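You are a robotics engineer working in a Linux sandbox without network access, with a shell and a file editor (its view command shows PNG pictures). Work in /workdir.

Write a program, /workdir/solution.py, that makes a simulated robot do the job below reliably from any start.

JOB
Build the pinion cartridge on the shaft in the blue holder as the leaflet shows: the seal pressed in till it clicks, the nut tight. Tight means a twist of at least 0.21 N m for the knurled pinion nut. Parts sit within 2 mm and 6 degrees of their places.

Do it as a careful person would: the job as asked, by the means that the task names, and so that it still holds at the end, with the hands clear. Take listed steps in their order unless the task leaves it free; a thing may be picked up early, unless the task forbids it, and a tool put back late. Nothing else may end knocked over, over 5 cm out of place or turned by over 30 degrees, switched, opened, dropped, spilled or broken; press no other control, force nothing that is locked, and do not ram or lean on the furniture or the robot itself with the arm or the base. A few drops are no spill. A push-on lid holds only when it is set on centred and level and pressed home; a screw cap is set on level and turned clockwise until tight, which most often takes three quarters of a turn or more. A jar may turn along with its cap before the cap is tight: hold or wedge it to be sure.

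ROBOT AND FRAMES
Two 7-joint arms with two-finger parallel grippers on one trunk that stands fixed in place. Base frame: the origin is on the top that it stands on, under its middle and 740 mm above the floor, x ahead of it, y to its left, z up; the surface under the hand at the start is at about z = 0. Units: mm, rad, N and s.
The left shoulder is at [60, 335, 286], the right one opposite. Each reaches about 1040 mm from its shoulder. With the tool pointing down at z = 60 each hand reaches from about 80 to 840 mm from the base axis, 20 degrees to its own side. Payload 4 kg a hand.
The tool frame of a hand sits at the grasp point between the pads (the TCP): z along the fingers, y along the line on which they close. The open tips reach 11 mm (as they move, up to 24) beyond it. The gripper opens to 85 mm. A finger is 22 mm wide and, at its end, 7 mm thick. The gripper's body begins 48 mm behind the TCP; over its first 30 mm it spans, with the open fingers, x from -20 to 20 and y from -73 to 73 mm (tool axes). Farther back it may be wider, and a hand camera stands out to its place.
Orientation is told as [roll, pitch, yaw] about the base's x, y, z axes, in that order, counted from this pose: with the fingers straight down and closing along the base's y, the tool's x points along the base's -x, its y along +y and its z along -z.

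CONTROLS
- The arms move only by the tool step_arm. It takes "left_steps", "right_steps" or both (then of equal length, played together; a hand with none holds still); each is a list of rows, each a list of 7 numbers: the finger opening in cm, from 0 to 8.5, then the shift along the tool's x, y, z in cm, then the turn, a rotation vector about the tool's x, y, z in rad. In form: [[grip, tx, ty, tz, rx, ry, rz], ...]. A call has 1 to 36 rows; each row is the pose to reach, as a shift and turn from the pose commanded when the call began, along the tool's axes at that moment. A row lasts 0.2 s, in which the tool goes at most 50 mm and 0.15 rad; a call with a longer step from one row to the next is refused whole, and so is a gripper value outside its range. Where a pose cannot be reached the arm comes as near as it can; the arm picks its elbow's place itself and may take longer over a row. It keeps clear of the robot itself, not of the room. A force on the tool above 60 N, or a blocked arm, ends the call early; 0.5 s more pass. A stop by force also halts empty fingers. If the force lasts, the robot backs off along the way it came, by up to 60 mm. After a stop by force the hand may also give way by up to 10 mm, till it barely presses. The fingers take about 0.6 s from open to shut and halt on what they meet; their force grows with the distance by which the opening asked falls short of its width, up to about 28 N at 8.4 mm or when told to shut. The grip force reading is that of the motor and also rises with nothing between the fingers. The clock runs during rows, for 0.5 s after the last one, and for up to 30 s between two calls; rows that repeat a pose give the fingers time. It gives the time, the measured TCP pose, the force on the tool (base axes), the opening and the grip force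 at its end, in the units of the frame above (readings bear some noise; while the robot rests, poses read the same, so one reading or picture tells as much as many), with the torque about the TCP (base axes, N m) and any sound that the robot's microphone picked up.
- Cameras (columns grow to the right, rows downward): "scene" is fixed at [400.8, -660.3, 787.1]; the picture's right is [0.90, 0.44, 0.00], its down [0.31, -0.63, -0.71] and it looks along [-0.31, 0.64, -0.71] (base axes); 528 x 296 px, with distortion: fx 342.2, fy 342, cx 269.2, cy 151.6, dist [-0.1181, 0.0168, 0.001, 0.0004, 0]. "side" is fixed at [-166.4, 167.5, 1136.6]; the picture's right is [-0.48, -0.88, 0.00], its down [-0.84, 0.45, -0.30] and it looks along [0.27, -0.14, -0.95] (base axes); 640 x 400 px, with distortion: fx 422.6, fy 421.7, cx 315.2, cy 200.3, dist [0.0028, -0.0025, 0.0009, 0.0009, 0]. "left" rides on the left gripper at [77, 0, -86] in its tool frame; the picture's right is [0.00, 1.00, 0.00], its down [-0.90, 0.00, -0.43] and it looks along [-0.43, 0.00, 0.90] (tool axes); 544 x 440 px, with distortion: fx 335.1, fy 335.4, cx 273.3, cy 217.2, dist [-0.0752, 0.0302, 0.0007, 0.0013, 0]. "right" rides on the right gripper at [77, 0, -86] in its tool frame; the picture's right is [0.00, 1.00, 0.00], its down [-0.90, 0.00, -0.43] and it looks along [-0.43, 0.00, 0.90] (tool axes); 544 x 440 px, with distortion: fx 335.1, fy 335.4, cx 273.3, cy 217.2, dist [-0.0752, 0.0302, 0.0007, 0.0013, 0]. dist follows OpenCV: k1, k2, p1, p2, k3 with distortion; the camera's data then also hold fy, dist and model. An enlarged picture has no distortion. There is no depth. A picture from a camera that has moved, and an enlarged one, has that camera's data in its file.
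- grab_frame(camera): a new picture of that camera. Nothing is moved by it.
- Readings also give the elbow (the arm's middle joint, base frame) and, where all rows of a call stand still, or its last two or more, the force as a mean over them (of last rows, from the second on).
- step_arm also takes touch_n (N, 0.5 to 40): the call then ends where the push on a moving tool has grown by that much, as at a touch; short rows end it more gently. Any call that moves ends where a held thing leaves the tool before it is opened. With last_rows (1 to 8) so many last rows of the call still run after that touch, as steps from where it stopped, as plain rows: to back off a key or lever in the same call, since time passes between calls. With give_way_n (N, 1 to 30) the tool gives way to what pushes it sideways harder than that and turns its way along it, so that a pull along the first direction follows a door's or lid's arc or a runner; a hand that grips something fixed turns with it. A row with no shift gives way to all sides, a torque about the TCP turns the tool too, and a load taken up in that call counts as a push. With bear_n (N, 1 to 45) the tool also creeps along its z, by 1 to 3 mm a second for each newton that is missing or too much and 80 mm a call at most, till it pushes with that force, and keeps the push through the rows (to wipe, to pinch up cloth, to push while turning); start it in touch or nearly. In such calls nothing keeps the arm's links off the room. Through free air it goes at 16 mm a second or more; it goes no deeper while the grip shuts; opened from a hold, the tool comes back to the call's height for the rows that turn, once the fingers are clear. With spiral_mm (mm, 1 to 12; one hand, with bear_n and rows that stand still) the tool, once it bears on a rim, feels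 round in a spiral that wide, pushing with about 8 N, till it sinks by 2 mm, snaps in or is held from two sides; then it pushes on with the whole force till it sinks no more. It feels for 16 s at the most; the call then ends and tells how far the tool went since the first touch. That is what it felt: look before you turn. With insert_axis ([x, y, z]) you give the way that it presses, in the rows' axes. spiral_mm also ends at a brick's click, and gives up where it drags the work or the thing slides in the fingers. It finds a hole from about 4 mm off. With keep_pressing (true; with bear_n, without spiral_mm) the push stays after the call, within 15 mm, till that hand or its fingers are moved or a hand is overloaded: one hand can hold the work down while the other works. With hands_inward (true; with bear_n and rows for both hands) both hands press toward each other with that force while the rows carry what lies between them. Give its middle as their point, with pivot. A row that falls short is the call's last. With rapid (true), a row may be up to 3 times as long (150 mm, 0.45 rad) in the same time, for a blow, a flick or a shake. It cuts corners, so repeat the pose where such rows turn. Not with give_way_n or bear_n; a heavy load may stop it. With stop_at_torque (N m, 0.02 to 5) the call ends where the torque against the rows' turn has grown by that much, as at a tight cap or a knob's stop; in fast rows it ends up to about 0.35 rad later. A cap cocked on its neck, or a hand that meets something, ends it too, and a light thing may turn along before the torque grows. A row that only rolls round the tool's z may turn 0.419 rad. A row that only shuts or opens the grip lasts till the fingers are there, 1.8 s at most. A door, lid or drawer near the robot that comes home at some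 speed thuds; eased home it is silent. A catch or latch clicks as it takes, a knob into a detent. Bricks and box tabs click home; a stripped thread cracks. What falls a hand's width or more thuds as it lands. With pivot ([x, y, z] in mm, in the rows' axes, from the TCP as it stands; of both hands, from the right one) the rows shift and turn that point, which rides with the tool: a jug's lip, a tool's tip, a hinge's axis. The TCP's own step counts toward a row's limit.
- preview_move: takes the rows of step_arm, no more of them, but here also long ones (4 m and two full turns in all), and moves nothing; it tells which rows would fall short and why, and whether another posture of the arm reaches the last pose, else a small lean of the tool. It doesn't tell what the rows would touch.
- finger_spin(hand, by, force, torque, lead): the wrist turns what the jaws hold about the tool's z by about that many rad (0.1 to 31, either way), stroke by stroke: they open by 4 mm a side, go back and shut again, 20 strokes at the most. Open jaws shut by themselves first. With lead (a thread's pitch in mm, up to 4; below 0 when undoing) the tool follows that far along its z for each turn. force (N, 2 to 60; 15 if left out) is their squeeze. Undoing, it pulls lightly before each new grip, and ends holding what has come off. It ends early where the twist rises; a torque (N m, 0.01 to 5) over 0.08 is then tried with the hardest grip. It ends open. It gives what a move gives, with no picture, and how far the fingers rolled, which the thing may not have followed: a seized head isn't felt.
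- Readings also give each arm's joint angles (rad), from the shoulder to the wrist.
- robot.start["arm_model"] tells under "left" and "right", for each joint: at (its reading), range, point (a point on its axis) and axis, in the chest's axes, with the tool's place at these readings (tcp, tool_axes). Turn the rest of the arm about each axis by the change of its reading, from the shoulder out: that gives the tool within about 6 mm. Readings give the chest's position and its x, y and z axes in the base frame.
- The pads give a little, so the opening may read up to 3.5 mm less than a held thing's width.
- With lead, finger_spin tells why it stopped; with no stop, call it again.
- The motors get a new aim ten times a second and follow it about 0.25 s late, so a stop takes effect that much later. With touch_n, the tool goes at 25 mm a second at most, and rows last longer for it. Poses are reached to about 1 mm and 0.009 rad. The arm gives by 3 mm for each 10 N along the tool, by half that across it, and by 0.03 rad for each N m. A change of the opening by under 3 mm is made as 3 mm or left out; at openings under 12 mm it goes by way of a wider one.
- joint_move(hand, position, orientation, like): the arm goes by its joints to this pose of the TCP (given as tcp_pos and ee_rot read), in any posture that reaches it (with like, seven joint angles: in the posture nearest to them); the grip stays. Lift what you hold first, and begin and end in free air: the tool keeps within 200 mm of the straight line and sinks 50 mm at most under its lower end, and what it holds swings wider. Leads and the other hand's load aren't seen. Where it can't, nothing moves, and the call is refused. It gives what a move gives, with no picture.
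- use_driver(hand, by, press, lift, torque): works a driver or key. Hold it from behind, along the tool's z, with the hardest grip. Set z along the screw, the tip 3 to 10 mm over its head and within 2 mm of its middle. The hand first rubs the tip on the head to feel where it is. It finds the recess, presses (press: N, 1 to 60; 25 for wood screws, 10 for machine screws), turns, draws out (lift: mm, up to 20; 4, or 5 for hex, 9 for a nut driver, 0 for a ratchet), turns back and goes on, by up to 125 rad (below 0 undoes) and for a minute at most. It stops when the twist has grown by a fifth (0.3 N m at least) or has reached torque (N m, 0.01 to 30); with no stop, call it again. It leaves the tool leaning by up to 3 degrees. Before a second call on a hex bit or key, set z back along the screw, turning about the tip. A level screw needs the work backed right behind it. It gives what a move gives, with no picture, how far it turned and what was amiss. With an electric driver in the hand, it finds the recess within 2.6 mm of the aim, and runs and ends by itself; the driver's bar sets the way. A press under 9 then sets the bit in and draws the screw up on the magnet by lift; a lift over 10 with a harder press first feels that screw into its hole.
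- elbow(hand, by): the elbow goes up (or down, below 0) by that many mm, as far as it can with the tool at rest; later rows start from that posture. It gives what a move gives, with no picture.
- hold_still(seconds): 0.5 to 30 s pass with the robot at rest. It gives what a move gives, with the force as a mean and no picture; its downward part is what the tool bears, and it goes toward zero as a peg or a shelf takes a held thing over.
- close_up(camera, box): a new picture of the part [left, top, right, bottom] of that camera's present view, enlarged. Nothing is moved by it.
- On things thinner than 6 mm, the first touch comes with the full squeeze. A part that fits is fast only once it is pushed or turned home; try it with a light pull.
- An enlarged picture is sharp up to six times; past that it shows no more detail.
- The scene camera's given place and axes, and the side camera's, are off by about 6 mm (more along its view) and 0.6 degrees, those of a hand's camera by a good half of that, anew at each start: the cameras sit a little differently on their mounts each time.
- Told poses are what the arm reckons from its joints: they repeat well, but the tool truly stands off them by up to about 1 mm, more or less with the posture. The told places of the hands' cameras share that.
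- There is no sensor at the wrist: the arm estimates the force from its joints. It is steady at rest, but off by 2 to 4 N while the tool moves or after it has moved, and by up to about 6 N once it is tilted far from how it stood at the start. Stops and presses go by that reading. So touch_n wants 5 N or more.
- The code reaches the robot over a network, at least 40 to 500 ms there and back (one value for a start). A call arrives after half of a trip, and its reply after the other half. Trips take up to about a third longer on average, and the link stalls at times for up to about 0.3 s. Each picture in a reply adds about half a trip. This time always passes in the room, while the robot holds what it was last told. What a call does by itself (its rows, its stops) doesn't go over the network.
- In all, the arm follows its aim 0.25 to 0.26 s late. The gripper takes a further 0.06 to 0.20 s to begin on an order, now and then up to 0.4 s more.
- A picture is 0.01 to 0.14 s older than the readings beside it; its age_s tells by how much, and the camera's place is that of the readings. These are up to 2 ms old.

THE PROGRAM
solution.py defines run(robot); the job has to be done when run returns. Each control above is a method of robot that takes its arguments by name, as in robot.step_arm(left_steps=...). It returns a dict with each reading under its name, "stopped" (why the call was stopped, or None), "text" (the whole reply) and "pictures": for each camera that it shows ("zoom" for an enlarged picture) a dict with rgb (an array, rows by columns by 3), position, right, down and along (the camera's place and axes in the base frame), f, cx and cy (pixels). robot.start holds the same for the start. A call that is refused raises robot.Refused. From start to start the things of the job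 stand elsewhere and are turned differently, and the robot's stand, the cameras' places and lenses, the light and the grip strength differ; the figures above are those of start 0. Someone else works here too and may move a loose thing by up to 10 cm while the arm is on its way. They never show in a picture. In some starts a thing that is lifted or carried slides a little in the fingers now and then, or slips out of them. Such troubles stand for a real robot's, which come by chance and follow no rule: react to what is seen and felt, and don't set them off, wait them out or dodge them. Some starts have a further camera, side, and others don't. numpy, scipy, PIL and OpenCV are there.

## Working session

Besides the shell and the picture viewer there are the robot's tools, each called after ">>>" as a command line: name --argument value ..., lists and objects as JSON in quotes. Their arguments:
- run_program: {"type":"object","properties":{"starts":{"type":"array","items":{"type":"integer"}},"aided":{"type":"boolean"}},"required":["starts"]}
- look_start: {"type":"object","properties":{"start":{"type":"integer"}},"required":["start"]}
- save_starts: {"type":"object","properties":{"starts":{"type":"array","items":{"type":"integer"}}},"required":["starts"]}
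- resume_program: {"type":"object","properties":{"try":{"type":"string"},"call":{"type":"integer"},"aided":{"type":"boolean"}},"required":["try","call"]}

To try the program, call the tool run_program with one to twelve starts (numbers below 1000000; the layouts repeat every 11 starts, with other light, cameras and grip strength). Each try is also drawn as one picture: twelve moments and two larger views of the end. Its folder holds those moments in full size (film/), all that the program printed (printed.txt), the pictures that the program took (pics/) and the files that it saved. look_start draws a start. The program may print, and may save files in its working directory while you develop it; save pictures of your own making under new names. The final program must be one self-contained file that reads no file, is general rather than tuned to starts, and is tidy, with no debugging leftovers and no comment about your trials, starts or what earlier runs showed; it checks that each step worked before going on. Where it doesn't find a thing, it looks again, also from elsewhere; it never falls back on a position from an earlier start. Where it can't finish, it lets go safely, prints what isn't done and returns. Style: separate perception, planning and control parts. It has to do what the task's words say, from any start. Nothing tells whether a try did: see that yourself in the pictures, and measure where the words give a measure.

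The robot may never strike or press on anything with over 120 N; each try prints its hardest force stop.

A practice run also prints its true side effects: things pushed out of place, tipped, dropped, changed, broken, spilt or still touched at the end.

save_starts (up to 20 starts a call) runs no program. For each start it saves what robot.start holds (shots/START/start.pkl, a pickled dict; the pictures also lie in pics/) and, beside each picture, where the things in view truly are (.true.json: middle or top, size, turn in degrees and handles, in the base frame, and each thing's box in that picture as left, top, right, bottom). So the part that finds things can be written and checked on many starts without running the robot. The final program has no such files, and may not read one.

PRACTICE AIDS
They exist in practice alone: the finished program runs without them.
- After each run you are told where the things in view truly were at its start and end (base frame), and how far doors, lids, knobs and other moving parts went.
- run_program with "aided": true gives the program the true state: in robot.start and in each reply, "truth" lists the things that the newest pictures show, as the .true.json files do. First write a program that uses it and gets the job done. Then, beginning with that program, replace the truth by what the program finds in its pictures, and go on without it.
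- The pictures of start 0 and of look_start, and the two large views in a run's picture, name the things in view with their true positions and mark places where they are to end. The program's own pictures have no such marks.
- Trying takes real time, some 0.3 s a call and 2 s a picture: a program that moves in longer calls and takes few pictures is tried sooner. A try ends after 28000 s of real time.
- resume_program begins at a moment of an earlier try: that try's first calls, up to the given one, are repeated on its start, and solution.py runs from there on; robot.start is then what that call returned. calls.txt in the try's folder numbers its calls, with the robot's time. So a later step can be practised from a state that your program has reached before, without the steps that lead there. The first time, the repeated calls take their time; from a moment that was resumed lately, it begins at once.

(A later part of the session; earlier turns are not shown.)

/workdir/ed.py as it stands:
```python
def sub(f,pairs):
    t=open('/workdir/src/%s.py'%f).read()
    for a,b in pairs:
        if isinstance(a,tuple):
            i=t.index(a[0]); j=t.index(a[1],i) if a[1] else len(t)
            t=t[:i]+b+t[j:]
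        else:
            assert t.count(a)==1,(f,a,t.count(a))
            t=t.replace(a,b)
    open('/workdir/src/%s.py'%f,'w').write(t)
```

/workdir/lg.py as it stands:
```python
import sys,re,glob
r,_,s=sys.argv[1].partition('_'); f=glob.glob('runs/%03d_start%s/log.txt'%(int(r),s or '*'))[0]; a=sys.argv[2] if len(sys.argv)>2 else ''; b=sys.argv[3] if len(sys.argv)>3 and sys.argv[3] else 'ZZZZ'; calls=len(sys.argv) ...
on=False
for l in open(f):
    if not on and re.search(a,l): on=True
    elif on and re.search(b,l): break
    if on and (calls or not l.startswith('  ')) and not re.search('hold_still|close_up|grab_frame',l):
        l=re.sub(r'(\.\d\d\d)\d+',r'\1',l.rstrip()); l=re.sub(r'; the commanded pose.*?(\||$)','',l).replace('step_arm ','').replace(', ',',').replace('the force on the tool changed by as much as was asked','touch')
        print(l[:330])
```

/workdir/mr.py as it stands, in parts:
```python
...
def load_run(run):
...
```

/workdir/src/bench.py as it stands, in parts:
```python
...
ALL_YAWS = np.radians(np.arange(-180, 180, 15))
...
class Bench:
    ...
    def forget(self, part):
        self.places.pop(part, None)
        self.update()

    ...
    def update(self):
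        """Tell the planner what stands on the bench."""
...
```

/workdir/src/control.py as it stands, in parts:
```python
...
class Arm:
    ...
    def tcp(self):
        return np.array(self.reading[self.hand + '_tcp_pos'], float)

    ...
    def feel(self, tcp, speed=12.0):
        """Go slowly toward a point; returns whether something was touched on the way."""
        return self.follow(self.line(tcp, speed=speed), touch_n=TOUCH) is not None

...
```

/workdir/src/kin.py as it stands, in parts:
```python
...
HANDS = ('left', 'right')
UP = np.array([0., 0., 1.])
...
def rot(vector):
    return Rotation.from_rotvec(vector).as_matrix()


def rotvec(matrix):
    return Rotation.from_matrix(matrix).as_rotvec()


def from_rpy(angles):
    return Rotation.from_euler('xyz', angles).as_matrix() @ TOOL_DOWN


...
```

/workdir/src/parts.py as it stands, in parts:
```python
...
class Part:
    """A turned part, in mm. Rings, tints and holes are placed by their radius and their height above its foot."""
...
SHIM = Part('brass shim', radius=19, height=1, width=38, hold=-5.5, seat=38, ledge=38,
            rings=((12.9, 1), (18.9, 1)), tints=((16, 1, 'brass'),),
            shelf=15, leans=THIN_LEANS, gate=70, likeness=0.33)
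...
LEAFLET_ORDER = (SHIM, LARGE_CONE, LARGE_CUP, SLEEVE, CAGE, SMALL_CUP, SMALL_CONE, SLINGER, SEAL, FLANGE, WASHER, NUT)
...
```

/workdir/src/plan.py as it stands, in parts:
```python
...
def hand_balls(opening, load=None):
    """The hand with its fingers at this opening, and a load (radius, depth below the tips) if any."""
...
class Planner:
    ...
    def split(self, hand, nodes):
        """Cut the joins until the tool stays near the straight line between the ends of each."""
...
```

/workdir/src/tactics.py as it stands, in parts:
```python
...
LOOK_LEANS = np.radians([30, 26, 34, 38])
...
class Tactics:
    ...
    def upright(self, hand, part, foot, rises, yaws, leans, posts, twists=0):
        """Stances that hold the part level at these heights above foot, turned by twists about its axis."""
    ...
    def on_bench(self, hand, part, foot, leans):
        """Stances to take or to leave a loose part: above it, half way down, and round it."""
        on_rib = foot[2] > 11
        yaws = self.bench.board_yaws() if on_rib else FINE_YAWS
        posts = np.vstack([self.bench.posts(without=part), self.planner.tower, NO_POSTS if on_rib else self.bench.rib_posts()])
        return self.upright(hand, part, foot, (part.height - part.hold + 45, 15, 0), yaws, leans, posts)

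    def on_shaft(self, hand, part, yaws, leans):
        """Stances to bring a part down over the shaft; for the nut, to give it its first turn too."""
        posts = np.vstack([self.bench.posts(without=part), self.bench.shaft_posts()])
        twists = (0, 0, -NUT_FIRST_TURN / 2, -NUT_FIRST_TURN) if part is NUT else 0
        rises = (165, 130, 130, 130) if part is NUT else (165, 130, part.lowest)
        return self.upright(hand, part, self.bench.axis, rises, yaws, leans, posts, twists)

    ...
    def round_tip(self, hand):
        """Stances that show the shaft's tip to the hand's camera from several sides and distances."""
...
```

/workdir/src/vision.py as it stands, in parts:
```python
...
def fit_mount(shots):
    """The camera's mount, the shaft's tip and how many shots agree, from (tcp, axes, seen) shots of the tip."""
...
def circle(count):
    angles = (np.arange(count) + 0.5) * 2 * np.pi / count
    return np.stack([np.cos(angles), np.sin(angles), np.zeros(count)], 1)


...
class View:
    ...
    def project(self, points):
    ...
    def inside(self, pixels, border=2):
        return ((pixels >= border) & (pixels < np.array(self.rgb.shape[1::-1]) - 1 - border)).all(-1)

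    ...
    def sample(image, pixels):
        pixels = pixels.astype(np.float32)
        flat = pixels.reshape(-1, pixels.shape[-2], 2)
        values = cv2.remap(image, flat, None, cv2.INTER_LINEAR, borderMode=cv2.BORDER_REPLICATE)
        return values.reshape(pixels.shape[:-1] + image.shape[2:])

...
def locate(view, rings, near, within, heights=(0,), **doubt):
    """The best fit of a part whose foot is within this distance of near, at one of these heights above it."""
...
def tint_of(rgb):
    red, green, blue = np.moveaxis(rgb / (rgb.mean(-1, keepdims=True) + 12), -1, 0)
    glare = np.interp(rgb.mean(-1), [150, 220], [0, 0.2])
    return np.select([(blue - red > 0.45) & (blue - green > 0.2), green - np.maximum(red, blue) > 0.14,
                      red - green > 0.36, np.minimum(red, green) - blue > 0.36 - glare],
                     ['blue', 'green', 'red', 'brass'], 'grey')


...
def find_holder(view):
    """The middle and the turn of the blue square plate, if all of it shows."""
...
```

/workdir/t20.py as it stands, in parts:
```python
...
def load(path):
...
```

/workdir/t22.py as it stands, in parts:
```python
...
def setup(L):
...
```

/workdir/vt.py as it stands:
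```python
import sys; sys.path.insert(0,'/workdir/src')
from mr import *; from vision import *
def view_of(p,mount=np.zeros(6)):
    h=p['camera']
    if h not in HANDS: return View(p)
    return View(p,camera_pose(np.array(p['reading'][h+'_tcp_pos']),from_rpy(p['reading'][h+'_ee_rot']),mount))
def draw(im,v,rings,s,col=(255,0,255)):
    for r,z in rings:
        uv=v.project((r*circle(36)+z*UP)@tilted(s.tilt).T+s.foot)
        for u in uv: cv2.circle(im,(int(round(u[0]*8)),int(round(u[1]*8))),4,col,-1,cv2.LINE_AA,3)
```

```bash
cd /workdir && cat > t31.py <<'E'
import sys; sys.path.insert(0,'src')
from vt import *
import vision
vision.log=lambda *a:None
from multiprocessing import Pool
NAMES = dict(zip(LEAFLET_ORDER, ['brass depth shim', 'large bearing cone', 'large bearing cup', 'black spacer sleeve', 'red bearing cage', 'small bearing cup', 'small bearing cone', 'black oil slinger', 'green oil seal', 'splined drive flange', 'pinion washer', 'knurled pinion nut']))
def work(d):
    run='%d_%s'%(int(d[5:8]),d.split('start')[1]); o=load_run(run); out=[]
    for n,p in o.items():
        tag=p['tag'].split(' ')[0]
        if tag not in('scan','inspect'): continue
        v=view_of(p)
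        for part,name in NAMES.items():
            t=[x for x in p['truth'] or [] if x['name']==name]
            if not t or t[0]['tilt']>3: continue
            if tag=='inspect' and not p['tag'].endswith(part.name): continue
            foot=np.array([*t[0]['centre'][:2],t[0]['foot_top_z'][0]])
            px=v.project(foot+part.height*UP)
            if np.abs(px-[272,220]).max()>90: continue
            f=locate(v,part.rings,foot,8,rise=6)
            if f.match<0.45: continue
            for r,z,tint in part.tints:
                rgb=v.sample(v.rgb,v.project((r*circle(36)+z*UP)+f.foot)[None])[0]
                out.append((run,n,tag,part.name,tint,rgb))
    return out
if __name__=='__main__':
    res=sum(Pool(8).map(work,sorted(glob.glob('runs/03[59]_*'))),[])
    pickle.dump(res,open('tints.pkl','wb')); print(len(res))
E
nproc; time python3 t31.py; cat > t32.py <<'E'
import sys; sys.path.insert(0,'src')
import pickle,collections
from vision import *
res=pickle.load(open('tints.pkl','rb'))
g=collections.defaultdict(list)
for run,n,tag,name,tint,rgb in res: g[name,tint,tag].append((run,n,rgb))
for k,v in sorted(g.items()):
    c=np.array([np.median(r/(r.mean(-1,keepdims=True)+12),0) for _,_,r in v]); br=np.array([np.median(r.mean(-1)) for _,_,r in v])
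    ok=np.array([(tint_of(r)==k[1]).mean() for _,_,r in v])
    q=lambda a:np.round(np.percentile(a,[0,50,100]),2)
    print(k,len(v),'r-g',q(c[:,0]-c[:,1]),'g-b',q(c[:,1]-c[:,2]),'br',q(br).astype(int),'ok',np.round(np.sort(ok)[:3],2))
E
python3 t32.py
```

```text
2
756
('bearing cage', 'grey', 'inspect') 15 r-g [-0.01  0.01  0.06] g-b [-0.02  0.01  0.08] br [157 188 253] ok [1. 1. 1.]
('bearing cage', 'grey', 'scan') 61 r-g [-0.35 -0.01  0.12] g-b [-0.01  0.05  0.29] br [ 67 123 253] ok [0.31 0.33 0.33]
('bearing cage', 'red', 'inspect') 15 r-g [0.37 0.49 0.59] g-b [0.05 0.1  0.15] br [12 18 39] ok [0.44 0.61 0.61]
('bearing cage', 'red', 'scan') 61 r-g [-0.14  0.17  0.74] g-b [0.   0.09 0.23] br [ 27  52 187] ok [0. 0. 0.]
('brass shim', 'brass', 'inspect') 21 r-g [-0.03  0.19  0.35] g-b [0.21 0.57 0.67] br [ 73 136 233] ok [0.33 0.42 0.5 ]
('brass shim', 'brass', 'scan') 24 r-g [-0.    0.25  0.41] g-b [0.49 0.65 0.71] br [132 167 215] ok [0.   0.64 0.78]
('drive flange', 'grey', 'inspect') 13 r-g [-0.04  0.01  0.06] g-b [-0.06  0.01  0.06] br [ 80 122 180] ok [1. 1. 1.]
('drive flange', 'grey', 'scan') 73 r-g [-0.07  0.04  0.31] g-b [-0.05  0.06  0.64] br [ 39  82 218] ok [0.14 0.14 0.19]
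('large bearing cone', 'brass', 'inspect') 18 r-g [0.   0.1  0.22] g-b [0.22 0.45 0.5 ] br [ 88 150 229] ok [0.64 0.75 0.78]
('large bearing cone', 'brass', 'scan') 41 r-g [-0.04  0.07  0.24] g-b [0.08 0.41 0.53] br [110 208 247] ok [0.   0.39 0.42]
('large bearing cone', 'grey', 'inspect') 18 r-g [-0.04  0.01  0.06] g-b [-0.04  0.01  0.06] br [ 61 140 236] ok [1. 1. 1.]
('large bearing cone', 'grey', 'scan') 41 r-g [-0.06 -0.    0.11] g-b [-0.05 -0.01  0.09] br [ 94 185 254] ok [1. 1. 1.]
('large bearing cup', 'grey', 'inspect') 18 r-g [-0.03  0.    0.06] g-b [-0.01  0.02  0.09] br [146 184 254] ok [1. 1. 1.]
('large bearing cup', 'grey', 'scan') 23 r-g [-0.04  0.01  0.12] g-b [-0.02  0.01  0.13] br [117 210 254] ok [1. 1. 1.]
('nut', 'brass', 'inspect') 25 r-g [0.03 0.24 0.37] g-b [0.47 0.67 0.71] br [ 46 158 207] ok [0.81 0.86 0.86]
('nut', 'brass', 'scan') 21 r-g [-0.    0.3   0.42] g-b [0.27 0.68 0.72] br [ 69 111 219] ok [0.   0.39 0.61]
('oil seal', 'green', 'inspect') 6 r-g [-0.41 -0.37 -0.36] g-b [0.3  0.35 0.39] br [49 72 96] ok [1. 1. 1.]
('oil seal', 'green', 'scan') 26 r-g [-0.57 -0.4   0.03] g-b [0.03 0.35 0.48] br [ 52  98 155] ok [0.11 0.22 0.58]
('oil slinger', 'grey', 'inspect') 15 r-g [-0.02  0.04  0.1 ] g-b [-0.03  0.03  0.07] br [21 42 77] ok [1. 1. 1.]
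('oil slinger', 'grey', 'scan') 21 r-g [-0.02  0.03  0.13] g-b [-0.05  0.01  0.11] br [ 50  73 106] ok [1. 1. 1.]
('small bearing cone', 'grey', 'inspect') 32 r-g [-0.03  0.03  0.06] g-b [-0.    0.03  0.08] br [ 94 162 242] ok [1. 1. 1.]
('small bearing cone', 'grey', 'scan') 22 r-g [-0.04  0.03  0.07] g-b [-0.03  0.03  0.09] br [ 91 126 254] ok [1. 1. 1.]
('small bearing cup', 'grey', 'inspect') 15 r-g [0.01 0.04 0.1 ] g-b [-0.01  0.04  0.08] br [ 65 163 228] ok [0.75 0.94 1.  ]
('small bearing cup', 'grey', 'scan') 28 r-g [-0.44  0.01  0.11] g-b [-0.02  0.04  0.36] br [ 76 183 254] ok [0.25 0.25 0.25]
('spacer sleeve', 'grey', 'inspect') 19 r-g [-0.02  0.04  0.09] g-b [-0.02  0.02  0.08] br [31 53 93] ok [1. 1. 1.]
('spacer sleeve', 'grey', 'scan') 20 r-g [-0.04  0.03  0.14] g-b [-0.04  0.02  0.11] br [ 33  58 126] ok [1. 1. 1.]
('washer', 'grey', 'inspect') 15 r-g [-0.01  0.02  0.08] g-b [-0.    0.03  0.09] br [121 218 254] ok [1. 1. 1.]
('washer', 'grey', 'scan') 49 r-g [-0.03  0.02  0.32] g-b [-0.03  0.04  0.72] br [ 91 229 254] ok [0. 0. 0.]
real	1m0.216s
user	1m51.803s
sys	0m4.264s
```

```bash
cd /workdir && cat > t33.py <<'E'
import sys; sys.path.insert(0,'src')
from vt import *
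import vision
vision.log=lambda *a:None
from multiprocessing import Pool
def work(d):
    run='%d_%s'%(int(d[5:8]),d.split('start')[1]); o=load_run(run); out=[]
    ps=[(n,p) for n,p in o.items() if p['tag'].startswith('calibrate')]
    for i in range(0,len(ps)-5,6):
        line=run+' '+ps[i][1]['camera']
        true=[x for x in ps[i][1]['truth'] if x['name']=='pinion shaft'][0]['centre'][:2]+[132]
        rd=ps[i][1]['reading']; ax=from_rpy(rd[ps[i][1]['camera']+'_ee_rot']); line+=' lean %2.0f'%np.degrees(np.arccos(-ax[2,2]))
        for rings in (((5.6,0.),),((5.6,0.),(7,-1.4)),((5.6,0.),(7,-1.8))):
            tip=np.array(true,float)+[2,-2,0]; shots=[]; ms=[]
            for n,p in ps[i:i+6]:
                v=view_of(p); h=p['camera']
                seen=locate(v,rings,tip,8 if shots else 16,(-5,0,5),rise=10); ms.append(seen.match)
                if seen.match>0.55:
                    tip=seen.foot; shots.append((np.array(p['reading'][h+'_tcp_pos']),from_rpy(p['reading'][h+'_ee_rot']),(seen.foot-v.eye)@v.axes))
            m,t,a=fit_mount(shots)
            line+=' | %d m%.2f err %.1f z %.1f'%(a,min(ms),np.linalg.norm(t-true),m[2])
        out.append(line)
    return out
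if __name__=='__main__':
    print('\n'.join(sum(Pool(2).map(work,sorted(glob.glob('runs/03[59]_*'))),[])))
E
time python3 t33.py
```

```text
35_121 right lean 20 | 6 m0.99 err 0.4 z -2.5 | 5 m0.87 err 0.3 z -3.1 | 6 m0.89 err 0.3 z -2.7
35_121 left lean 10 | 5 m0.83 err 0.6 z 8.4 | 4 m0.82 err 0.7 z 7.8 | 4 m0.82 err 0.5 z 8.5
35_121 left lean 20 | 6 m0.97 err 0.5 z 8.3 | 6 m0.86 err 0.4 z 7.5 | 6 m0.85 err 0.4 z 7.9
35_122 left lean 40 | 6 m0.98 err 0.9 z 3.8 | 5 m0.89 err 0.8 z 2.8 | 6 m0.83 err 0.7 z 3.5
35_123 left lean 20 | 6 m0.98 err 0.2 z -1.0 | 6 m0.87 err 0.1 z -1.8 | 6 m0.86 err 0.1 z -1.6
35_123 right lean 10 | 6 m0.94 err 0.5 z -0.2 | 5 m0.89 err 0.5 z -1.5 | 5 m0.89 err 0.6 z -1.0
35_124 left lean 20 | 6 m0.98 err 0.2 z 5.4 | 6 m0.83 err 0.3 z 4.8 | 6 m0.81 err 0.3 z 5.1
35_124 right lean 10 | 6 m0.98 err 0.6 z -3.7 | 6 m0.86 err 0.6 z -4.3 | 6 m0.83 err 0.6 z -3.7
35_125 left lean 40 | 6 m0.95 err 1.8 z -7.2 | 5 m0.86 err 1.6 z -8.0 | 6 m0.79 err 1.7 z -7.1
35_125 right lean 40 | 6 m0.98 err 0.3 z 0.0 | 6 m0.84 err 0.3 z -0.6 | 6 m0.78 err 0.3 z 0.2
35_126 left lean 20 | 6 m0.97 err 0.4 z 11.0 | 5 m0.81 err 0.4 z 10.0 | 6 m0.76 err 0.4 z 10.6
35_126 right lean 30 | 6 m0.99 err 0.2 z -0.0 | 6 m0.85 err 0.1 z -0.7 | 6 m0.81 err 0.1 z -0.2
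35_127 right lean 10 | 6 m0.84 err 0.8 z -7.1 | 6 m0.77 err 0.9 z -8.1 | 5 m0.77 err 0.5 z -7.4
35_127 left lean 20 | 6 m0.98 err 1.2 z 1.4 | 6 m0.84 err 1.2 z 0.7 | 6 m0.83 err 1.2 z 1.2
35_128 left lean 20 | 6 m0.98 err 0.5 z -2.1 | 6 m0.85 err 0.5 z -2.8 | 6 m0.84 err 0.5 z -2.4
35_128 right lean 20 | 6 m0.99 err 0.2 z 3.3 | 6 m0.86 err 0.3 z 2.3 | 6 m0.87 err 0.3 z 2.8
35_129 left lean 20 | 5 m0.82 err 0.2 z -1.0 | 6 m0.76 err 0.3 z -1.7 | 6 m0.76 err 0.3 z -1.4
35_129 right lean 30 | 6 m0.98 err 0.5 z -1.4 | 5 m0.86 err 0.4 z -2.4 | 6 m0.82 err 0.4 z -1.7
35_130 left lean 20 | 6 m0.96 err 0.6 z 4.0 | 6 m0.85 err 0.6 z 2.7 | 5 m0.83 err 0.3 z 3.2
35_130 right lean 10 | 6 m0.88 err 0.3 z 1.1 | 5 m0.91 err 0.1 z -0.5 | 5 m0.89 err 0.2 z -0.1
35_131 left lean 20 | 6 m0.97 err 0.7 z 3.4 | 6 m0.83 err 0.7 z 2.5 | 6 m0.81 err 0.7 z 2.8
35_131 right lean 20 | 6 m0.99 err 0.3 z 0.2 | 5 m0.84 err 0.3 z -1.0 | 5 m0.83 err 0.3 z -0.4
39_132 right lean 20 | 6 m0.99 err 1.0 z -0.4 | 6 m0.83 err 1.1 z -1.1 | 6 m0.83 err 1.0 z -0.7
39_132 left lean 10 | 6 m0.92 err 0.5 z -0.1 | 5 m0.87 err 0.5 z -0.9 | 5 m0.83 err 1.2 z -0.1
39_133 left lean 40 | 6 m0.99 err 0.2 z -0.3 | 6 m0.84 err 0.4 z -1.4 | 6 m0.81 err 0.3 z -0.6
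39_134 left lean 20 | 6 m0.97 err 0.6 z -2.2 | 6 m0.82 err 0.6 z -3.2 | 6 m0.83 err 0.7 z -2.7
39_134 right lean  0 | 6 m0.85 err 0.2 z -3.1 | 6 m0.86 err 0.1 z -3.9 | 5 m0.76 err 0.3 z -3.7
39_135 left lean 20 | 6 m0.99 err 0.0 z -5.4 | 4 m0.81 err 0.1 z -6.4 | 5 m0.81 err 0.1 z -6.1
39_135 right lean 10 | 6 m0.89 err 0.7 z -1.5 | 5 m0.90 err 0.8 z -2.8 | 5 m0.90 err 0.9 z -2.4
39_136 left lean 40 | 6 m0.94 err 0.6 z -0.7 | 6 m0.84 err 0.5 z -1.7 | 6 m0.79 err 0.5 z -0.9
39_137 left lean  0 | 4 m0.65 err 0.4 z 5.6 | 3 m0.66 err 1.1 z 4.3 | 3 m0.67 err 0.7 z 5.3
39_137 left lean  0 | 4 m0.69 err 0.7 z 5.6 | 3 m0.71 err 1.0 z 4.2 | 3 m0.71 err 0.8 z 5.4
39_137 left lean  0 | 6 m0.69 err 0.5 z 5.3 | 4 m0.77 err 0.5 z 3.0 | 5 m0.68 err 0.4 z 3.3
39_138 left lean 20 | 6 m0.97 err 0.2 z 3.0 | 6 m0.81 err 0.1 z 2.3 | 6 m0.82 err 0.1 z 2.6
39_138 right lean 10 | 6 m0.90 err 0.4 z 3.8 | 5 m0.92 err 0.3 z 2.1 | 5 m0.86 err 0.4 z 2.6
39_139 left lean 10 | 6 m0.94 err 0.4 z -2.0 | 6 m0.78 err 0.5 z -2.7 | 5 m0.76 err 0.5 z -1.9
39_139 right lean 20 | 6 m0.99 err 0.4 z -2.1 | 5 m0.80 err 0.4 z -3.0 | 6 m0.80 err 0.5 z -2.2
39_140 left lean 20 | 6 m0.98 err 0.8 z 2.4 | 5 m0.86 err 0.9 z 1.4 | 6 m0.83 err 0.9 z 1.8
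39_140 right lean 30 | 6 m0.99 err 0.1 z 2.5 | 5 m0.84 err 0.2 z 1.7 | 6 m0.84 err 0.2 z 2.1
39_141 left lean 20 | 6 m0.98 err 0.7 z -4.9 | 5 m0.85 err 0.7 z -6.2 | 5 m0.83 err 0.7 z -5.7
39_141 right lean 10 | 6 m0.94 err 0.5 z 4.4 | 5 m0.92 err 0.4 z 3.0 | 6 m0.92 err 0.4 z 3.5
39_142 left lean  0 | 3 m0.76 err 0.4 z -8.2 | 4 m0.75 err 0.4 z -10.9 | 4 m0.74 err 0.4 z -10.7
39_142 left lean  0 | 5 m0.73 err 0.1 z -8.9 | 4 m0.75 err 0.5 z -11.2 | 4 m0.76 err 0.4 z -10.7
39_142 left lean  0 | 3 m0.71 err 8.0 z 12.4 | 4 m0.80 err 0.7 z -10.8 | 3 m0.71 err 0.7 z -10.8
39_142 right lean 30 | 6 m0.99 err 0.3 z 5.1 | 5 m0.83 err 0.4 z 3.9 | 6 m0.82 err 0.4 z 4.5
39_142 left lean  0 | 6 m0.71 err 0.1 z -8.4 | 4 m0.81 err 0.1 z -10.7 | 4 m0.73 err 0.2 z -10.6
39_143 right lean 20 | 6 m0.99 err 0.1 z -3.6 | 5 m0.86 err 0.1 z -4.8 | 5 m0.86 err 0.2 z -4.2
39_143 left lean  0 | 5 m0.63 err 0.7 z 1.8 | 5 m0.71 err 0.5 z 1.4 | 4 m0.70 err 0.8 z 2.3
real	0m48.877s
user	1m32.514s
sys	0m2.439s
```

```bash
cd /workdir && cat t22.py; cat fake3.py | head -120
```

```text
import sys,pickle,time,json,glob; sys.path.insert(0,'src')
from tactics import *
NAMES = dict(zip(LEAFLET_ORDER, ['brass depth shim', 'large bearing cone', 'large bearing cup', 'black spacer sleeve', 'red bearing cage', 'small bearing cup', 'small bearing cone', 'black oil slinger', 'green oil seal', 'splined drive flange', 'pinion washer', 'knurled pinion nut']))
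SH={9:(170,30),0:(180,-30),1:(180,-430),2:(120,-20),3:(170,30),4:(180,-330),5:(120,30),6:(120,30),8:(120,30),7:(170,-20),10:(170,-20)}
def setup(L):
    T={}
    for s in (L,L+11,L+22):
        for f in glob.glob(f'shots/{s}/pics/*.true.json'):
            for t in json.load(open(f))['things']: T.setdefault(t['name'],t)
    pl=Planner(pickle.load(open(f'shots/{L}/start.pkl','rb'))); b=Bench(pl); t=Tactics(pl,b)
    b.note_holder(np.array(T['pinion shaft']['centre'][:2] if 'pinion shaft' in T else SH[L],float),0.)
    for p,n in NAMES.items():
        if n in T: b.note(p,np.append(T[n]['centre'][:2],p.shelf))
    b.close_survey()
    return pl,b,t
if __name__=='__main__':
  for L in range(11):
    pl,b,t=setup(L); out=[]; t0=time.time()
    for p in LEAFLET_ORDER:
        if p not in b.places: out.append('?'); continue
        st=t.carry(p,b.places[p],{'left'}); tag=''
        if not st:
            st,spot=t.relay(p,{'left'}); tag='R' if st else 'NONE'
            if st:
                s=min(t.carry(p,spot,{'left'}),key=pl.effort); tag+='(%s%d)'%(s.hand[0],round(np.degrees(s.lean)))
        if st:
            s=min(st,key=pl.effort); tag+='%s%d:%.1f'%(s.hand[0],round(np.degrees(s.lean)),s.cost)
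        out.append(tag); b.forget(p); b.fitted.append(p); b.update()
    print(L,b.tip[:2],*out,'%.0fs'%(time.time()-t0))
"""Kinematic dry run of a layout with perception patched out; dumps the planner where no route is found."""
import sys, os, types, numpy as np, time, pickle, json, glob
from fake import *
L=int(sys.argv[1]); seed=int(sys.argv[2]) if len(sys.argv)>2 else 0
r=Fake(L); T={t['name']:t for t in r.start['truth']}
for s in (L,L+11,L+22):
    for f in glob.glob(f'shots/{s}/pics/*.true.json'):
        for t in json.load(open(f))['things']: T.setdefault(t['name'],t)
for f in glob.glob('runs/*/ck_1.pk'):
    if int(f.split('start')[1].split('/')[0])%11==L:
        ck=pickle.load(open(f,'rb')); T.setdefault('pinion shaft',dict(centre=list(ck['tip']))); CK=ck['first']; break
else: CK={}
d=f'/tmp/fake{L}_{seed}'; os.makedirs(d,exist_ok=True); os.chdir(d); os.system('rm -f *.pkl *.pk log.txt')
m=types.ModuleType('solution'); sys.modules['solution']=m; exec(compile(open('/workdir/solution.py').read(),'solution.py','exec'),m.__dict__)
m.locate=lambda view,rings,near,*a,**k: m.Sighting(np.array(near,float),np.zeros(2),1.0,np.ones(len(rings)))
m.has_tints=lambda *a: True
m.Arm.holds=lambda *a: True
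def grasp(s,p,l): s.grip(p.gripped); s.part,s.lean=p,l
m.Arm.grasp=grasp
m.nut_truth=lambda *a: ''
rs=np.random.default_rng(seed)
m.hole_phase=lambda *a:(0.0,1)
m.spline_phase=lambda *a:(0.0,1)
def search(self,parts,views=0):
    b=self.bench
    if b.tip is None:
        self.planner.random=np.random.default_rng(seed)
        b.note_holder(np.array(T['pinion shaft']['centre'][:2] if 'pinion shaft' in T else (170.,30.)),0.)
    for p in parts:
        if p not in b.places: b.note(p,np.array(T[m.NAMES[p]]['centre'][:2]+[p.shelf],float) if m.NAMES[p] in T else CK[p.name])
m.Scout.search=search
route=m.Planner.route; cnt=[0,0,0.]
def spied(self,hand,goal,shape,posts):
    t=time.time(); legs=route(self,hand,goal,shape,posts); cnt[0]+=1; cnt[2]+=time.time()-t
    if legs is None:
        cnt[1]+=1; pickle.dump((self.posture,self.room,self.strip,self.floor,hand,goal,shape,posts),open(f'fail{cnt[1]}.pk','wb'))
    return legs
m.Planner.route=spied
Fake.finger_spin=lambda s,**k: dict(s.r,stopped='twist',**{'fingers rolled':0.1})
old=Fake.step_arm
Fake.step_arm=lambda s,**k: dict(old(s,**k),heard='snap')
jm=Fake.joint_move; trav=[0,0.,0.]
def joint_move(s,hand,position,orientation,like):
    trav[0]+=1; trav[1]+=np.abs(np.array(like)-s.r[hand+'_joint angles']).max(); trav[2]=max(trav[2],position[2]); return jm(s,hand,position,orientation,like)
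Fake.joint_move=joint_move
m.run(r); print('L',L,'routes',cnt[0],'failed',cnt[1],'cpu',round(cnt[2]),'joint moves',trav[0],'rad',round(trav[1]),'top',round(trav[2]))
```

```bash
cd /workdir && python3 - <<'E'
from ed import sub
sub('parts',[
("""        return replace(self, hold=-1.5, bite=0.5, leans=(0,))
""","""        return replace(self, hold=0.5, bite=0.5, leans=(0,))
"""),
("""        \"\"\"A thin part as it is taken from the bare bench: upright, with the finger tips just pressing on the bench.\"\"\"""",
"""        \"\"\"A thin part as it is taken from the bare bench: from straight above, with the very tips of the fingers.\"\"\""""),
("""# The large cone's taper squeezes out of leaning pads, so it is taken low down and nearly upright.
UPRIGHT_LEANS = (2, 6, 10, 13, 16, 20, -2, -6, -10)
""",""),
(("LARGE_CONE = Part(","LARGE_CUP = Part("),
"""# A taper squeezes out of the pads, so the large cone is taken by the rib round its foot.
LARGE_CONE = Part('large bearing cone', radius=25, height=16, width=50, hold=1.2, seat=39, ledge=38,
                  rings=((13.54, 16), (16.58, 16), (19.4, 14)), tints=((15, 16, 'grey'), (18.4, 14, 'brass')),
                  bite=1.2, play=8, gate=70, likeness=0.45)
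"""),
])
sub('job',[
("""        if arm.feel(hold, speed=22) and arm.tcp[2] > hold[2] + 1.5:
""","""        press = TIP_PRESS * (bench.places[part][2] + part.hold - part.bite < 0.5)
        if arm.feel(hold - press * UP, speed=22) and arm.tcp[2] > hold[2] + 1.5:
"""),
("SEAL_FORCES =","TIP_PRESS = 2.2         # how far finger tips that have to reach the bench are aimed below it\nSEAL_FORCES ="),
])
sub('vision',[
(("def tint_of(","def has_tints"),'''def shares(rgb):
    return np.moveaxis(rgb / (rgb.mean(-1, keepdims=True) + 12), -1, 0)


def tint_of(rgb):
    red, green, blue = shares(rgb)
    glare = np.interp(rgb.mean(-1), [150, 220], [0, 0.14])
    return np.select([green - np.maximum(red, blue) > 0.14, np.minimum(red, green) - blue > 0.3 - glare,
                      red - green > 0.27], ['green', 'brass', 'red'], 'grey')


'''),
("""    blue = cv2.morphologyEx(((tint_of(plan) == 'blue') & seen).astype(np.uint8), cv2.MORPH_OPEN, np.ones((3, 3)))
    blue = cv2.morphologyEx(blue, cv2.MORPH_CLOSE, np.ones((5, 5)))
    for outline in cv2.findContours(blue,""",
"""    white = np.percentile(view.rgb, 80, axis=(0, 1))     # the bench top shows the picture's colour cast
    red, green, blue = shares(plan * white.mean() / white)
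    plate = ((blue - red > 0.4) & (blue - green > 0.27) & seen).astype(np.uint8)
    plate = cv2.morphologyEx(cv2.morphologyEx(plate, cv2.MORPH_OPEN, np.ones((3, 3))), cv2.MORPH_CLOSE, np.ones((5, 5)))
    for outline in cv2.findContours(plate,"""),
])
sub('tactics',[
(("        for roll in (0.55, 0.3):",None),'''        for least_lean, roll in ((15, 0.55), (15, 0.3), (0, 0.55), (0, 0.3)):
            rolls = rot(np.array([0, roll, 0, -roll, 0, 0, 0])[:, None] * UP)

            def waypoints(axes, leans):
                turns = axes @ rolls
                return self.bench.tip - (turns @ sights[..., None])[..., 0], turns
            stances = self.planner.stances(hand, ALL_YAWS, np.radians(np.arange(least_lean, 41, 5)), waypoints,
                                           hand_balls(85), posts, lambda leans: 5 * np.abs(leans - LOOK_LEANS[0]))
            if stances:
                return stances
        return []
'''),
])
E
cat > t34.py <<'E'
from t22 import *
for L in range(11):
    pl,b,t=setup(L); out=[]
    for h in HANDS:
        t0=time.time(); st=t.round_tip(h)
        s=min(st,key=pl.effort) if st else None
        out.append((h,len(st),s and round(np.degrees(s.lean)),s and round(s.cost,1),s and round(np.linalg.norm(rotvec(s.turns[0].T@s.turns[1])),2),round(time.time()-t0,1)))
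    print(L,out)
E
python3 t34.py; python3 t22.py; python3 t32.py | cut -c1-45,100-
```

```text
0 [('left', 660, 25, np.float64(0.4), np.float64(0.55), 1.0), ('right', 527, 30, np.float64(0.4), np.float64(0.55), 0.8)]
1 [('left', 55, 40, np.float64(1.1), np.float64(0.55), 0.2), ('right', 367, 30, np.float64(0.9), np.float64(0.55), 0.6)]
2 [('left', 495, 30, np.float64(0.1), np.float64(0.55), 0.8), ('right', 457, 30, np.float64(0.3), np.float64(0.55), 0.7)]
3 [('left', 509, 30, np.float64(0.4), np.float64(0.55), 0.8), ('right', 644, 30, np.float64(0.0), np.float64(0.55), 1.0)]
4 [('left', 172, 30, np.float64(0.0), np.float64(0.55), 0.3), ('right', 304, 30, np.float64(0.9), np.float64(0.55), 0.5)]
5 [('left', 414, 30, np.float64(0.4), np.float64(0.55), 0.7), ('right', 516, 30, np.float64(0.0), np.float64(0.55), 0.9)]
6 [('left', 414, 30, np.float64(0.4), np.float64(0.55), 0.7), ('right', 516, 30, np.float64(0.0), np.float64(0.55), 0.9)]
7 [('left', 606, 30, np.float64(0.0), np.float64(0.55), 0.9), ('right', 582, 30, np.float64(0.4), np.float64(0.55), 0.9)]
8 [('left', 412, 30, np.float64(0.4), np.float64(0.55), 0.7), ('right', 516, 30, np.float64(0.0), np.float64(0.55), 0.9)]
9 [('left', 508, 30, np.float64(0.4), np.float64(0.55), 0.8), ('right', 645, 25, np.float64(0.4), np.float64(0.55), 1.0)]
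10 [('left', 606, 30, np.float64(0.0), np.float64(0.55), 0.9), ('right', 577, 30, np.float64(0.4), np.float64(0.55), 0.9)]
0 [180. -30.] r30:2.5 r34:1.9 l30:1.8 r30:1.2 l30:0.1 l30:1.3 l30:0.2 r30:1.6 l30:0.8 l30:0.2 r30:0.6 l30:0.3 13s
1 [ 180. -430.] l30:2.6 NONE l30:1.5 l30:1.3 l30:0.2 r30:1.4 r30:0.9 l30:0.4 r30:1.1 r30:0.8 ? r30:0.9 28s
2 [120. -20.] l30:2.4 l30:1.4 l30:1.3 l30:1.2 l30:0.1 r30:0.5 l30:1.2 l30:1.7 l30:0.7 l30:1.8 l30:0.6 l30:0.3 9s
3 [170.  30.] l30:2.4 l30:1.5 l30:1.8 l30:2.0 l30:0.2 r30:0.6 l30:0.9 l30:1.7 l30:0.9 r30:0.2 l30:0.6 l30:0.8 13s
4 [ 180. -330.] l30:2.5 l30:2.2 l30:1.4 l30:1.3 l30:0.2 l30:0.9 r30:2.1 l30:1.6 r38:3.5 l30:1.2 l30:0.6 r30:2.1 8s
5 [120.  30.] l30:2.6 l30:1.5 l30:2.6 l30:1.2 l30:0.3 l30:0.7 r30:0.2 l30:1.6 l30:0.6 r30:0.1 l30:0.5 r30:0.4 11s
6 [120.  30.] l30:2.5 l30:1.5 l30:1.3 l30:3.0 l30:0.1 l30:0.1 r30:0.2 l30:1.7 l30:0.7 l30:0.9 l30:0.6 r30:0.7 8s
7 [170. -20.] l30:2.6 l30:1.4 l30:1.3 l30:1.2 l30:0.1 r30:0.6 r30:0.3 l30:1.7 l30:0.1 l30:1.0 l30:0.6 l30:1.1 11s
8 [120.  30.] l30:2.6 l30:1.5 l30:1.3 l30:1.2 l30:0.1 l30:0.7 r30:0.3 l30:1.6 l30:0.1 r30:0.2 l30:0.7 l30:0.4 11s
9 [170.  30.] l30:2.5 l30:1.5 l30:1.9 l30:1.2 l30:0.3 l30:1.1 l30:1.5 l30:1.6 l30:0.6 r30:0.1 l30:0.6 l30:0.8 10s
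10 [170. -20.] l30:2.6 l30:1.5 l30:1.4 l30:1.2 l30:0.1 l30:0.7 r30:0.5 l30:1.6 l30:0.1 r30:0.1 l30:0.6 l30:0.8 13s
('bearing cage', 'grey', 'inspect') 15 r-g [-253] ok [1. 1. 1.]
('bearing cage', 'grey', 'scan') 61 r-g [-0.3] ok [0.31 0.33 0.33]
('bearing cage', 'red', 'inspect') 15 r-g [0..86 0.94 0.94]
('bearing cage', 'red', 'scan') 61 r-g [-0.14 [0. 0. 0.]
('brass shim', 'brass', 'inspect') 21 r-g [-0 ok [0.5  0.56 0.58]
('brass shim', 'brass', 'scan') 24 r-g [-0.   [0.64 1.   1.  ]
('drive flange', 'grey', 'inspect') 13 r-g [-180] ok [1. 1. 1.]
('drive flange', 'grey', 'scan') 73 r-g [-0.0] ok [0.   0.   0.03]
('large bearing cone', 'brass', 'inspect') 18 229] ok [0.64 0.75 0.78]
('large bearing cone', 'brass', 'scan') 41 r- 247] ok [0.   0.39 0.42]
('large bearing cone', 'grey', 'inspect') 18 1 140 236] ok [1. 1. 1.]
('large bearing cone', 'grey', 'scan') 41 r-g85 254] ok [1. 1. 1.]
('large bearing cup', 'grey', 'inspect') 18 r 184 254] ok [1. 1. 1.]
('large bearing cup', 'grey', 'scan') 23 r-g 0 254] ok [1. 1. 1.]
('nut', 'brass', 'inspect') 25 r-g [0.03 0.241.   1.  ]
('nut', 'brass', 'scan') 21 r-g [-0.    0.3  1.   1.  ]
('oil seal', 'green', 'inspect') 6 r-g [-0.41. 1. 1.]
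('oil seal', 'green', 'scan') 26 r-g [-0.57 -0.11 0.22 0.58]
('oil slinger', 'grey', 'inspect') 15 r-g [-0 ok [1. 1. 1.]
('oil slinger', 'grey', 'scan') 21 r-g [-0.02 ok [1. 1. 1.]
('small bearing cone', 'grey', 'inspect') 32 4 162 242] ok [1. 1. 1.]
('small bearing cone', 'grey', 'scan') 22 r-g26 254] ok [1. 1. 1.]
('small bearing cup', 'grey', 'inspect') 15 r3 228] ok [0.72 0.72 0.92]
('small bearing cup', 'grey', 'scan') 28 r-g 3 254] ok [0.25 0.25 0.25]
('spacer sleeve', 'grey', 'inspect') 19 r-g [3] ok [1. 1. 1.]
('spacer sleeve', 'grey', 'scan') 20 r-g [-0.6] ok [1. 1. 1.]
('washer', 'grey', 'inspect') 15 r-g [-0.01  k [1. 1. 1.]
('washer', 'grey', 'scan') 49 r-g [-0.03  0.00. 0. 0.]
```

```bash
cd /workdir && cat > t35.py <<'E'
import sys; sys.path.insert(0,'src')
from vt import *
import vision
vision.log=lambda *a:None
for d in sorted(glob.glob('runs/03[59]_*')):
    run='%d_%s'%(int(d[5:8]),d.split('start')[1]); o=load_run(run); out=[]
    for n,p in o.items():
        if not p['tag']=='search' or n>90: continue
        t={x['name']:x for x in p['truth'] or []}
        v=view_of(p); h=find_holder(v)
        sh=t.get('pinion shaft')
        vis=sh and v.inside(v.project(np.array([*sh['centre'][:2],8])+70*circle(8))).all()
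        out.append(('%.0f'%np.linalg.norm(h[0]-sh['centre'][:2]) if sh else 'FALSE') if h else 'x' if vis else '.')
    print(run,' '.join(out))
E
python3 t35.py; head -30 lathe.py
```

```text
35_121 6 7 . 6 x
35_122 . x 1 3
35_123 1 3 1
35_124 2 3 4
35_125 . 6 4
35_126 x 4 . x 2
35_127 3 5 x
35_128 3 2 3
35_129 8 8
35_130 x 4
35_131 5 4 3
39_132 2
39_133 . . 5
39_134 1 . . 3 . 2 . . 3 3 . . 2 2
39_135 3 4 . 5 . . . x
39_136 . 4 2
39_137 x x 6 . . . 4 2
39_138 3 . 2
39_139 3 5 . 4 . 4 . . . 3
39_140 3 3
39_141 5 6 1
39_142 5 4 . 3 . 3 . . . 3 4 . 3 2
39_143 1 3 . 5 . . 3
import pickle, sys; from mont import *; from ld import *; from base import *
from scipy import ndimage as ndi
def lathe(pic,c,rs,zs,n=180):
    im=cv2.GaussianBlur(pic['rgb'].astype(np.float32),(0,0),.9); im=np.sqrt(im+5)
    gx=cv2.Sobel(im,cv2.CV_32F,1,0)/8; gy=cv2.Sobel(im,cv2.CV_32F,0,1)/8
    a=np.linspace(0,2*np.pi,n,endpoint=False)
    out=np.zeros((len(zs),len(rs)))
    for i,z in enumerate(zs):
        P=np.stack([c[0]+rs[:,None]*np.cos(a),c[1]+rs[:,None]*np.sin(a),np.full((len(rs),n),z)],-1)
        uv=project(pic,P.reshape(-1,3)).reshape(len(rs),n,2).astype(np.float32)
        t=np.roll(uv,-1,1)-np.roll(uv,1,1); t/=np.linalg.norm(t,axis=2,keepdims=True)
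        X=cv2.remap(gx,uv[...,0],uv[...,1],cv2.INTER_LINEAR); Y=cv2.remap(gy,uv[...,0],uv[...,1],cv2.INTER_LINEAR)
        gn=np.linalg.norm(X*t[...,1:]-Y*t[...,:1],axis=2); gt=np.linalg.norm(X*t[...,:1]+Y*t[...,1:],axis=2)
        e=np.clip(gn-3*gt,0,None); out[i]=(e/(e+.12)).mean(1)
    return out
def measure(pic,c,rmax,z0,z1,k=14):
    c=np.array(c[:2],float); v=c-pic['position'][:2]; v/=np.linalg.norm(v); s=np.array([-v[1],v[0]])
    rs=np.arange(4,rmax,.25); zs=np.arange(z0,z1,.5)
    for st,n in((.5,7),(.125,3)):
        ds=np.arange(-n,n+1)*st; sc=[(lathe(pic,c+s*d,rs,zs,90)**4).sum() for d in ds]; c=c+s*ds[np.argmax(sc)]
    rs=np.arange(4,rmax,.1); zs=np.arange(z0,z1,.1); L=lathe(pic,c,rs,zs)
    pk=np.argwhere((L==ndi.maximum_filter(L,(9,7)))); pk=sorted(pk,key=lambda p:-L[p[0],p[1]])[:k]
    return c,[(round(rs[j],1),round(zs[i],1),round(L[i,j],2)) for i,j in pk]
if __name__=='__main__':
    o=pickle.load(open('runs/007_start0/geo1.pkl','rb')); d,T=load(0)
    for (n,ov),pic in o.items():
        if n.startswith('shaft'):
            if n=='shaftlow': continue
            c,pk=measure(pic,(180,-30),18,25,138,22)
        else:
```

```bash
cd /workdir && cat > t36.py <<'E'
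from t22 import *
pl,b,t=setup(1); p=LARGE_CONE
b.forget(SHIM); b.fitted.append(SHIM); b.update()
print({k.name:v for k,v in b.places.items()}, pl.fixed_posts[-2:])
for h in HANDS:
    for lean in (-40,-30,-20,-10,0,10,20,26,30,38,45,55):
        a=t.on_bench(h,p,b.places[p],np.radians([lean])); c=t.on_shaft(h,p,ALL_YAWS,np.radians([lean]))
        print(h,lean,len(a),a and (round(a[0].cost,1),np.round(a[0].postures[2],2),round(a[0].yaw,2)),len(c),c and round(c[0].cost,1))
E
python3 t36.py; python3 lg.py 39_133 'DONE fit the brass' '' c | head -40 | cut -c1-260
```

```text
{'large bearing cone': array([ 146., -348.,    0.]), 'large bearing cup': array([ 232., -185.,    0.]), 'spacer sleeve': array([232., -91.,   0.]), 'bearing cage': array([ 251., -283.,    0.]), 'small bearing cup': array([ 211., -522.,    0.]), 'small bearing cone': array([ 124., -670.,    0.]), 'oil slinger': array([  49., -170.,   15.]), 'oil seal': array([  57., -519.,    0.]), 'drive flange': array([ 265., -608.,    0.]), 'nut': array([   4., -652.,    0.])} [[  60.   329.9   48.     0.   290. ]
 [  60.  -330.1   48.     0.   290. ]]
left -40 0 [] 36 8.0
left -30 0 [] 37 7.6
left -20 0 [] 0 []
left -10 0 [] 0 []
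left 0 0 [] 0 []
left 10 0 [] 0 []
left 20 0 [] 0 []
left 26 0 [] 36 2.8
left 30 0 [] 37 1.4
left 38 0 [] 37 1.3
left 45 0 [] 40 2.0
left 55 0 [] 18 3.7
right -40 0 [] 85 7.7
right -30 0 [] 82 7.8
right -20 0 [] 0 []
right -10 0 [] 0 []
right 0 0 [] 0 []
right 10 0 [] 0 []
right 20 0 [] 0 []
right 26 0 [] 69 3.6
right 30 0 [] 78 1.8
right 38 0 [] 83 1.7
right 45 0 [] 89 2.4
right 55 0 [] 58 3.3
===== DONE fit the brass shim ck 2 call 82 t 115.7 cpu 25
RELAY [154.78,-204.86,0.0]
   83 left  t 122.1 [181.9,-426.0,195.1] [-0.002,0.527,1.045] F [-0.3,0.4,-0.3] w 51.9 0.0
   84 joint_move left  t 128.9 [257.2,-393.9,335.2] [0.523,-0.016,2.993] F [-1.2,0.4,-0.1] w 51.9 0.1
85 joint_move REFUSED it found no way there; nothing moved
   86 left  t 136.8 [167.7,-365.5,136.9] [0.143,-0.347,-2.667] F [1.5,1.1,0.9] w 51.9 0.1
   87 left  t 138.9 [152.2,-351.0,99.3] [0.045,-0.354,-2.517] F [0.8,0.3,1.1] w 51.9 0.1
take failed the left arm fell short on its way [1.3,0.98,-0.0,1.07,-0.38,0.98,-1.8]
   88 joint_move left  t 140.7 [286.6,-345.8,137.9] [0.105,-0.316,-2.272] F [-0.4,-0.1,0.5] w 51.9 0.0
89 joint_move REFUSED it found no way there; nothing moved
   90 left  t 145.2 [153.4,-345.2,87.1] [0.004,-0.347,-2.435] F [-0.2,0.2,0.3] w 51.9 0.0
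take failed the left arm fell short on its way [1.48,1.0,0.41,1.08,-0.77,1.09,-1.6]
   91 joint_move left  t 147.4 [262.3,-375.2,108.5] [0.227,-0.298,-2.358] F [-1.2,0.7,0.1] w 51.9 0.0
92 joint_move REFUSED it found no way there; nothing moved
   93 left  t 152.3 [153.4,-347.1,84.6] [0.016,-0.347,-2.433] F [-0.2,-0.1,-0.9] w 51.9 0.1
take failed the left arm fell short on its way [1.13,1.02,-0.41,1.06,0.04,0.94,-2.04]
   94 joint_move left  t 154.6 [291.5,-368.7,255.0] [0.489,-0.26,-2.845] F [-0.9,0.7,1.2] w 51.9 0.1
   95 joint_move left  t 161.6 [242.3,-367.2,145.4] [0.384,0.484,1.686] F [-0.2,-0.4,1.7] w 51.9 0.1
96 joint_move REFUSED it found no way there; nothing moved
   97 left  t 169.5 [156.1,-344.6,88.7] [0.04,0.525,0.799] F [1.2,-0.6,0.5] w 51.9 0.2
   98 left  t 170.4 [156.4,-344.8,89.3] [0.038,0.525,0.799] F [0.4,-0.4,1.5] w 51.9 0.1
take failed the left arm fell short on its way [1.22,0.97,-0.0,1.19,-0.64,0.9,1.61]
99 joint_move REFUSED it found no way there; nothing moved
   100 left  t 171.7 [155.9,-346.0,89.0] [0.03,0.524,0.785] F [-1.3,-0.5,0.8] w 51.9 0.0
take failed the left arm fell short on its way [1.03,1.01,-0.41,1.18,-0.19,0.81,1.34]
TROUBLE fit the large bearing cone no arm can get there
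   101 left  t 172.5 [155.7,-345.4,90.4] [0.03,0.524,0.785] F [-1.4,0.0,0.5] w 51.9 0.0
RELAY [154.78,-204.86,0.0]
   102 joint_move left  t 178.9 [224.6,-309.3,157.3] [0.126,0.578,1.162] F [-0.9,-0.5,0.5] w 51.9 0.0
103 joint_move REFUSED it found no way there; nothing moved
   104 left  t 186.8 [186.2,-319.6,102.0] [0.11,0.532,0.962] F [1.2,0.6,-0.8] w 51.9 0.0
   105 left  t 192.8 [154.8,-337.5,85.9] [0.019,0.527,0.747] F [0.5,1.2,0.6] w 51.9 0.0
take failed the left arm fell short on its way [1.42,0.99,0.42,1.2,-1.01,1.07,1.79]
   106 joint_move left  t 197.4 [261.5,-325.2,265.3] [0.738,0.162,2.585] F [-0.1,1.7,-0.7] w 51.9 0.1
107 joint_move REFUSED it found no way there; nothing moved
   108 left  t 205.2 [236.6,-335.5,185.3] [0.583,-0.251,2.951] F [-1.4,-0.3,-0.8] w 51.9 0.0
   109 left  t 213.0 [196.1,-341.5,122.4] [0.255,-0.419,-2.854] F [1.2,0.4,1.1] w 51.9 0.0
   110 left  t 219.6 [152.9,-343.3,87.4] [0.023,-0.368,-2.489] F [1.2,-0.1,0.5] w 51.9 0.0
take failed the left arm fell short on its way [1.66,1.1,0.89,1.09,-1.18,1.3,-1.45]
   111 joint_move left  t 222.3 [295.9,-347.4,234.5] [0.318,-0.401,-2.248] F [-1.8,1.2,-1.0] w 51.9 0.1Traceback (most recent call last):
  File "/workdir/lg.py", line 9, in <module>
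    print(l[:330])
    ~~~~~^^^^^^^^^
BrokenPipeError: [Errno 32] Broken pipe
```

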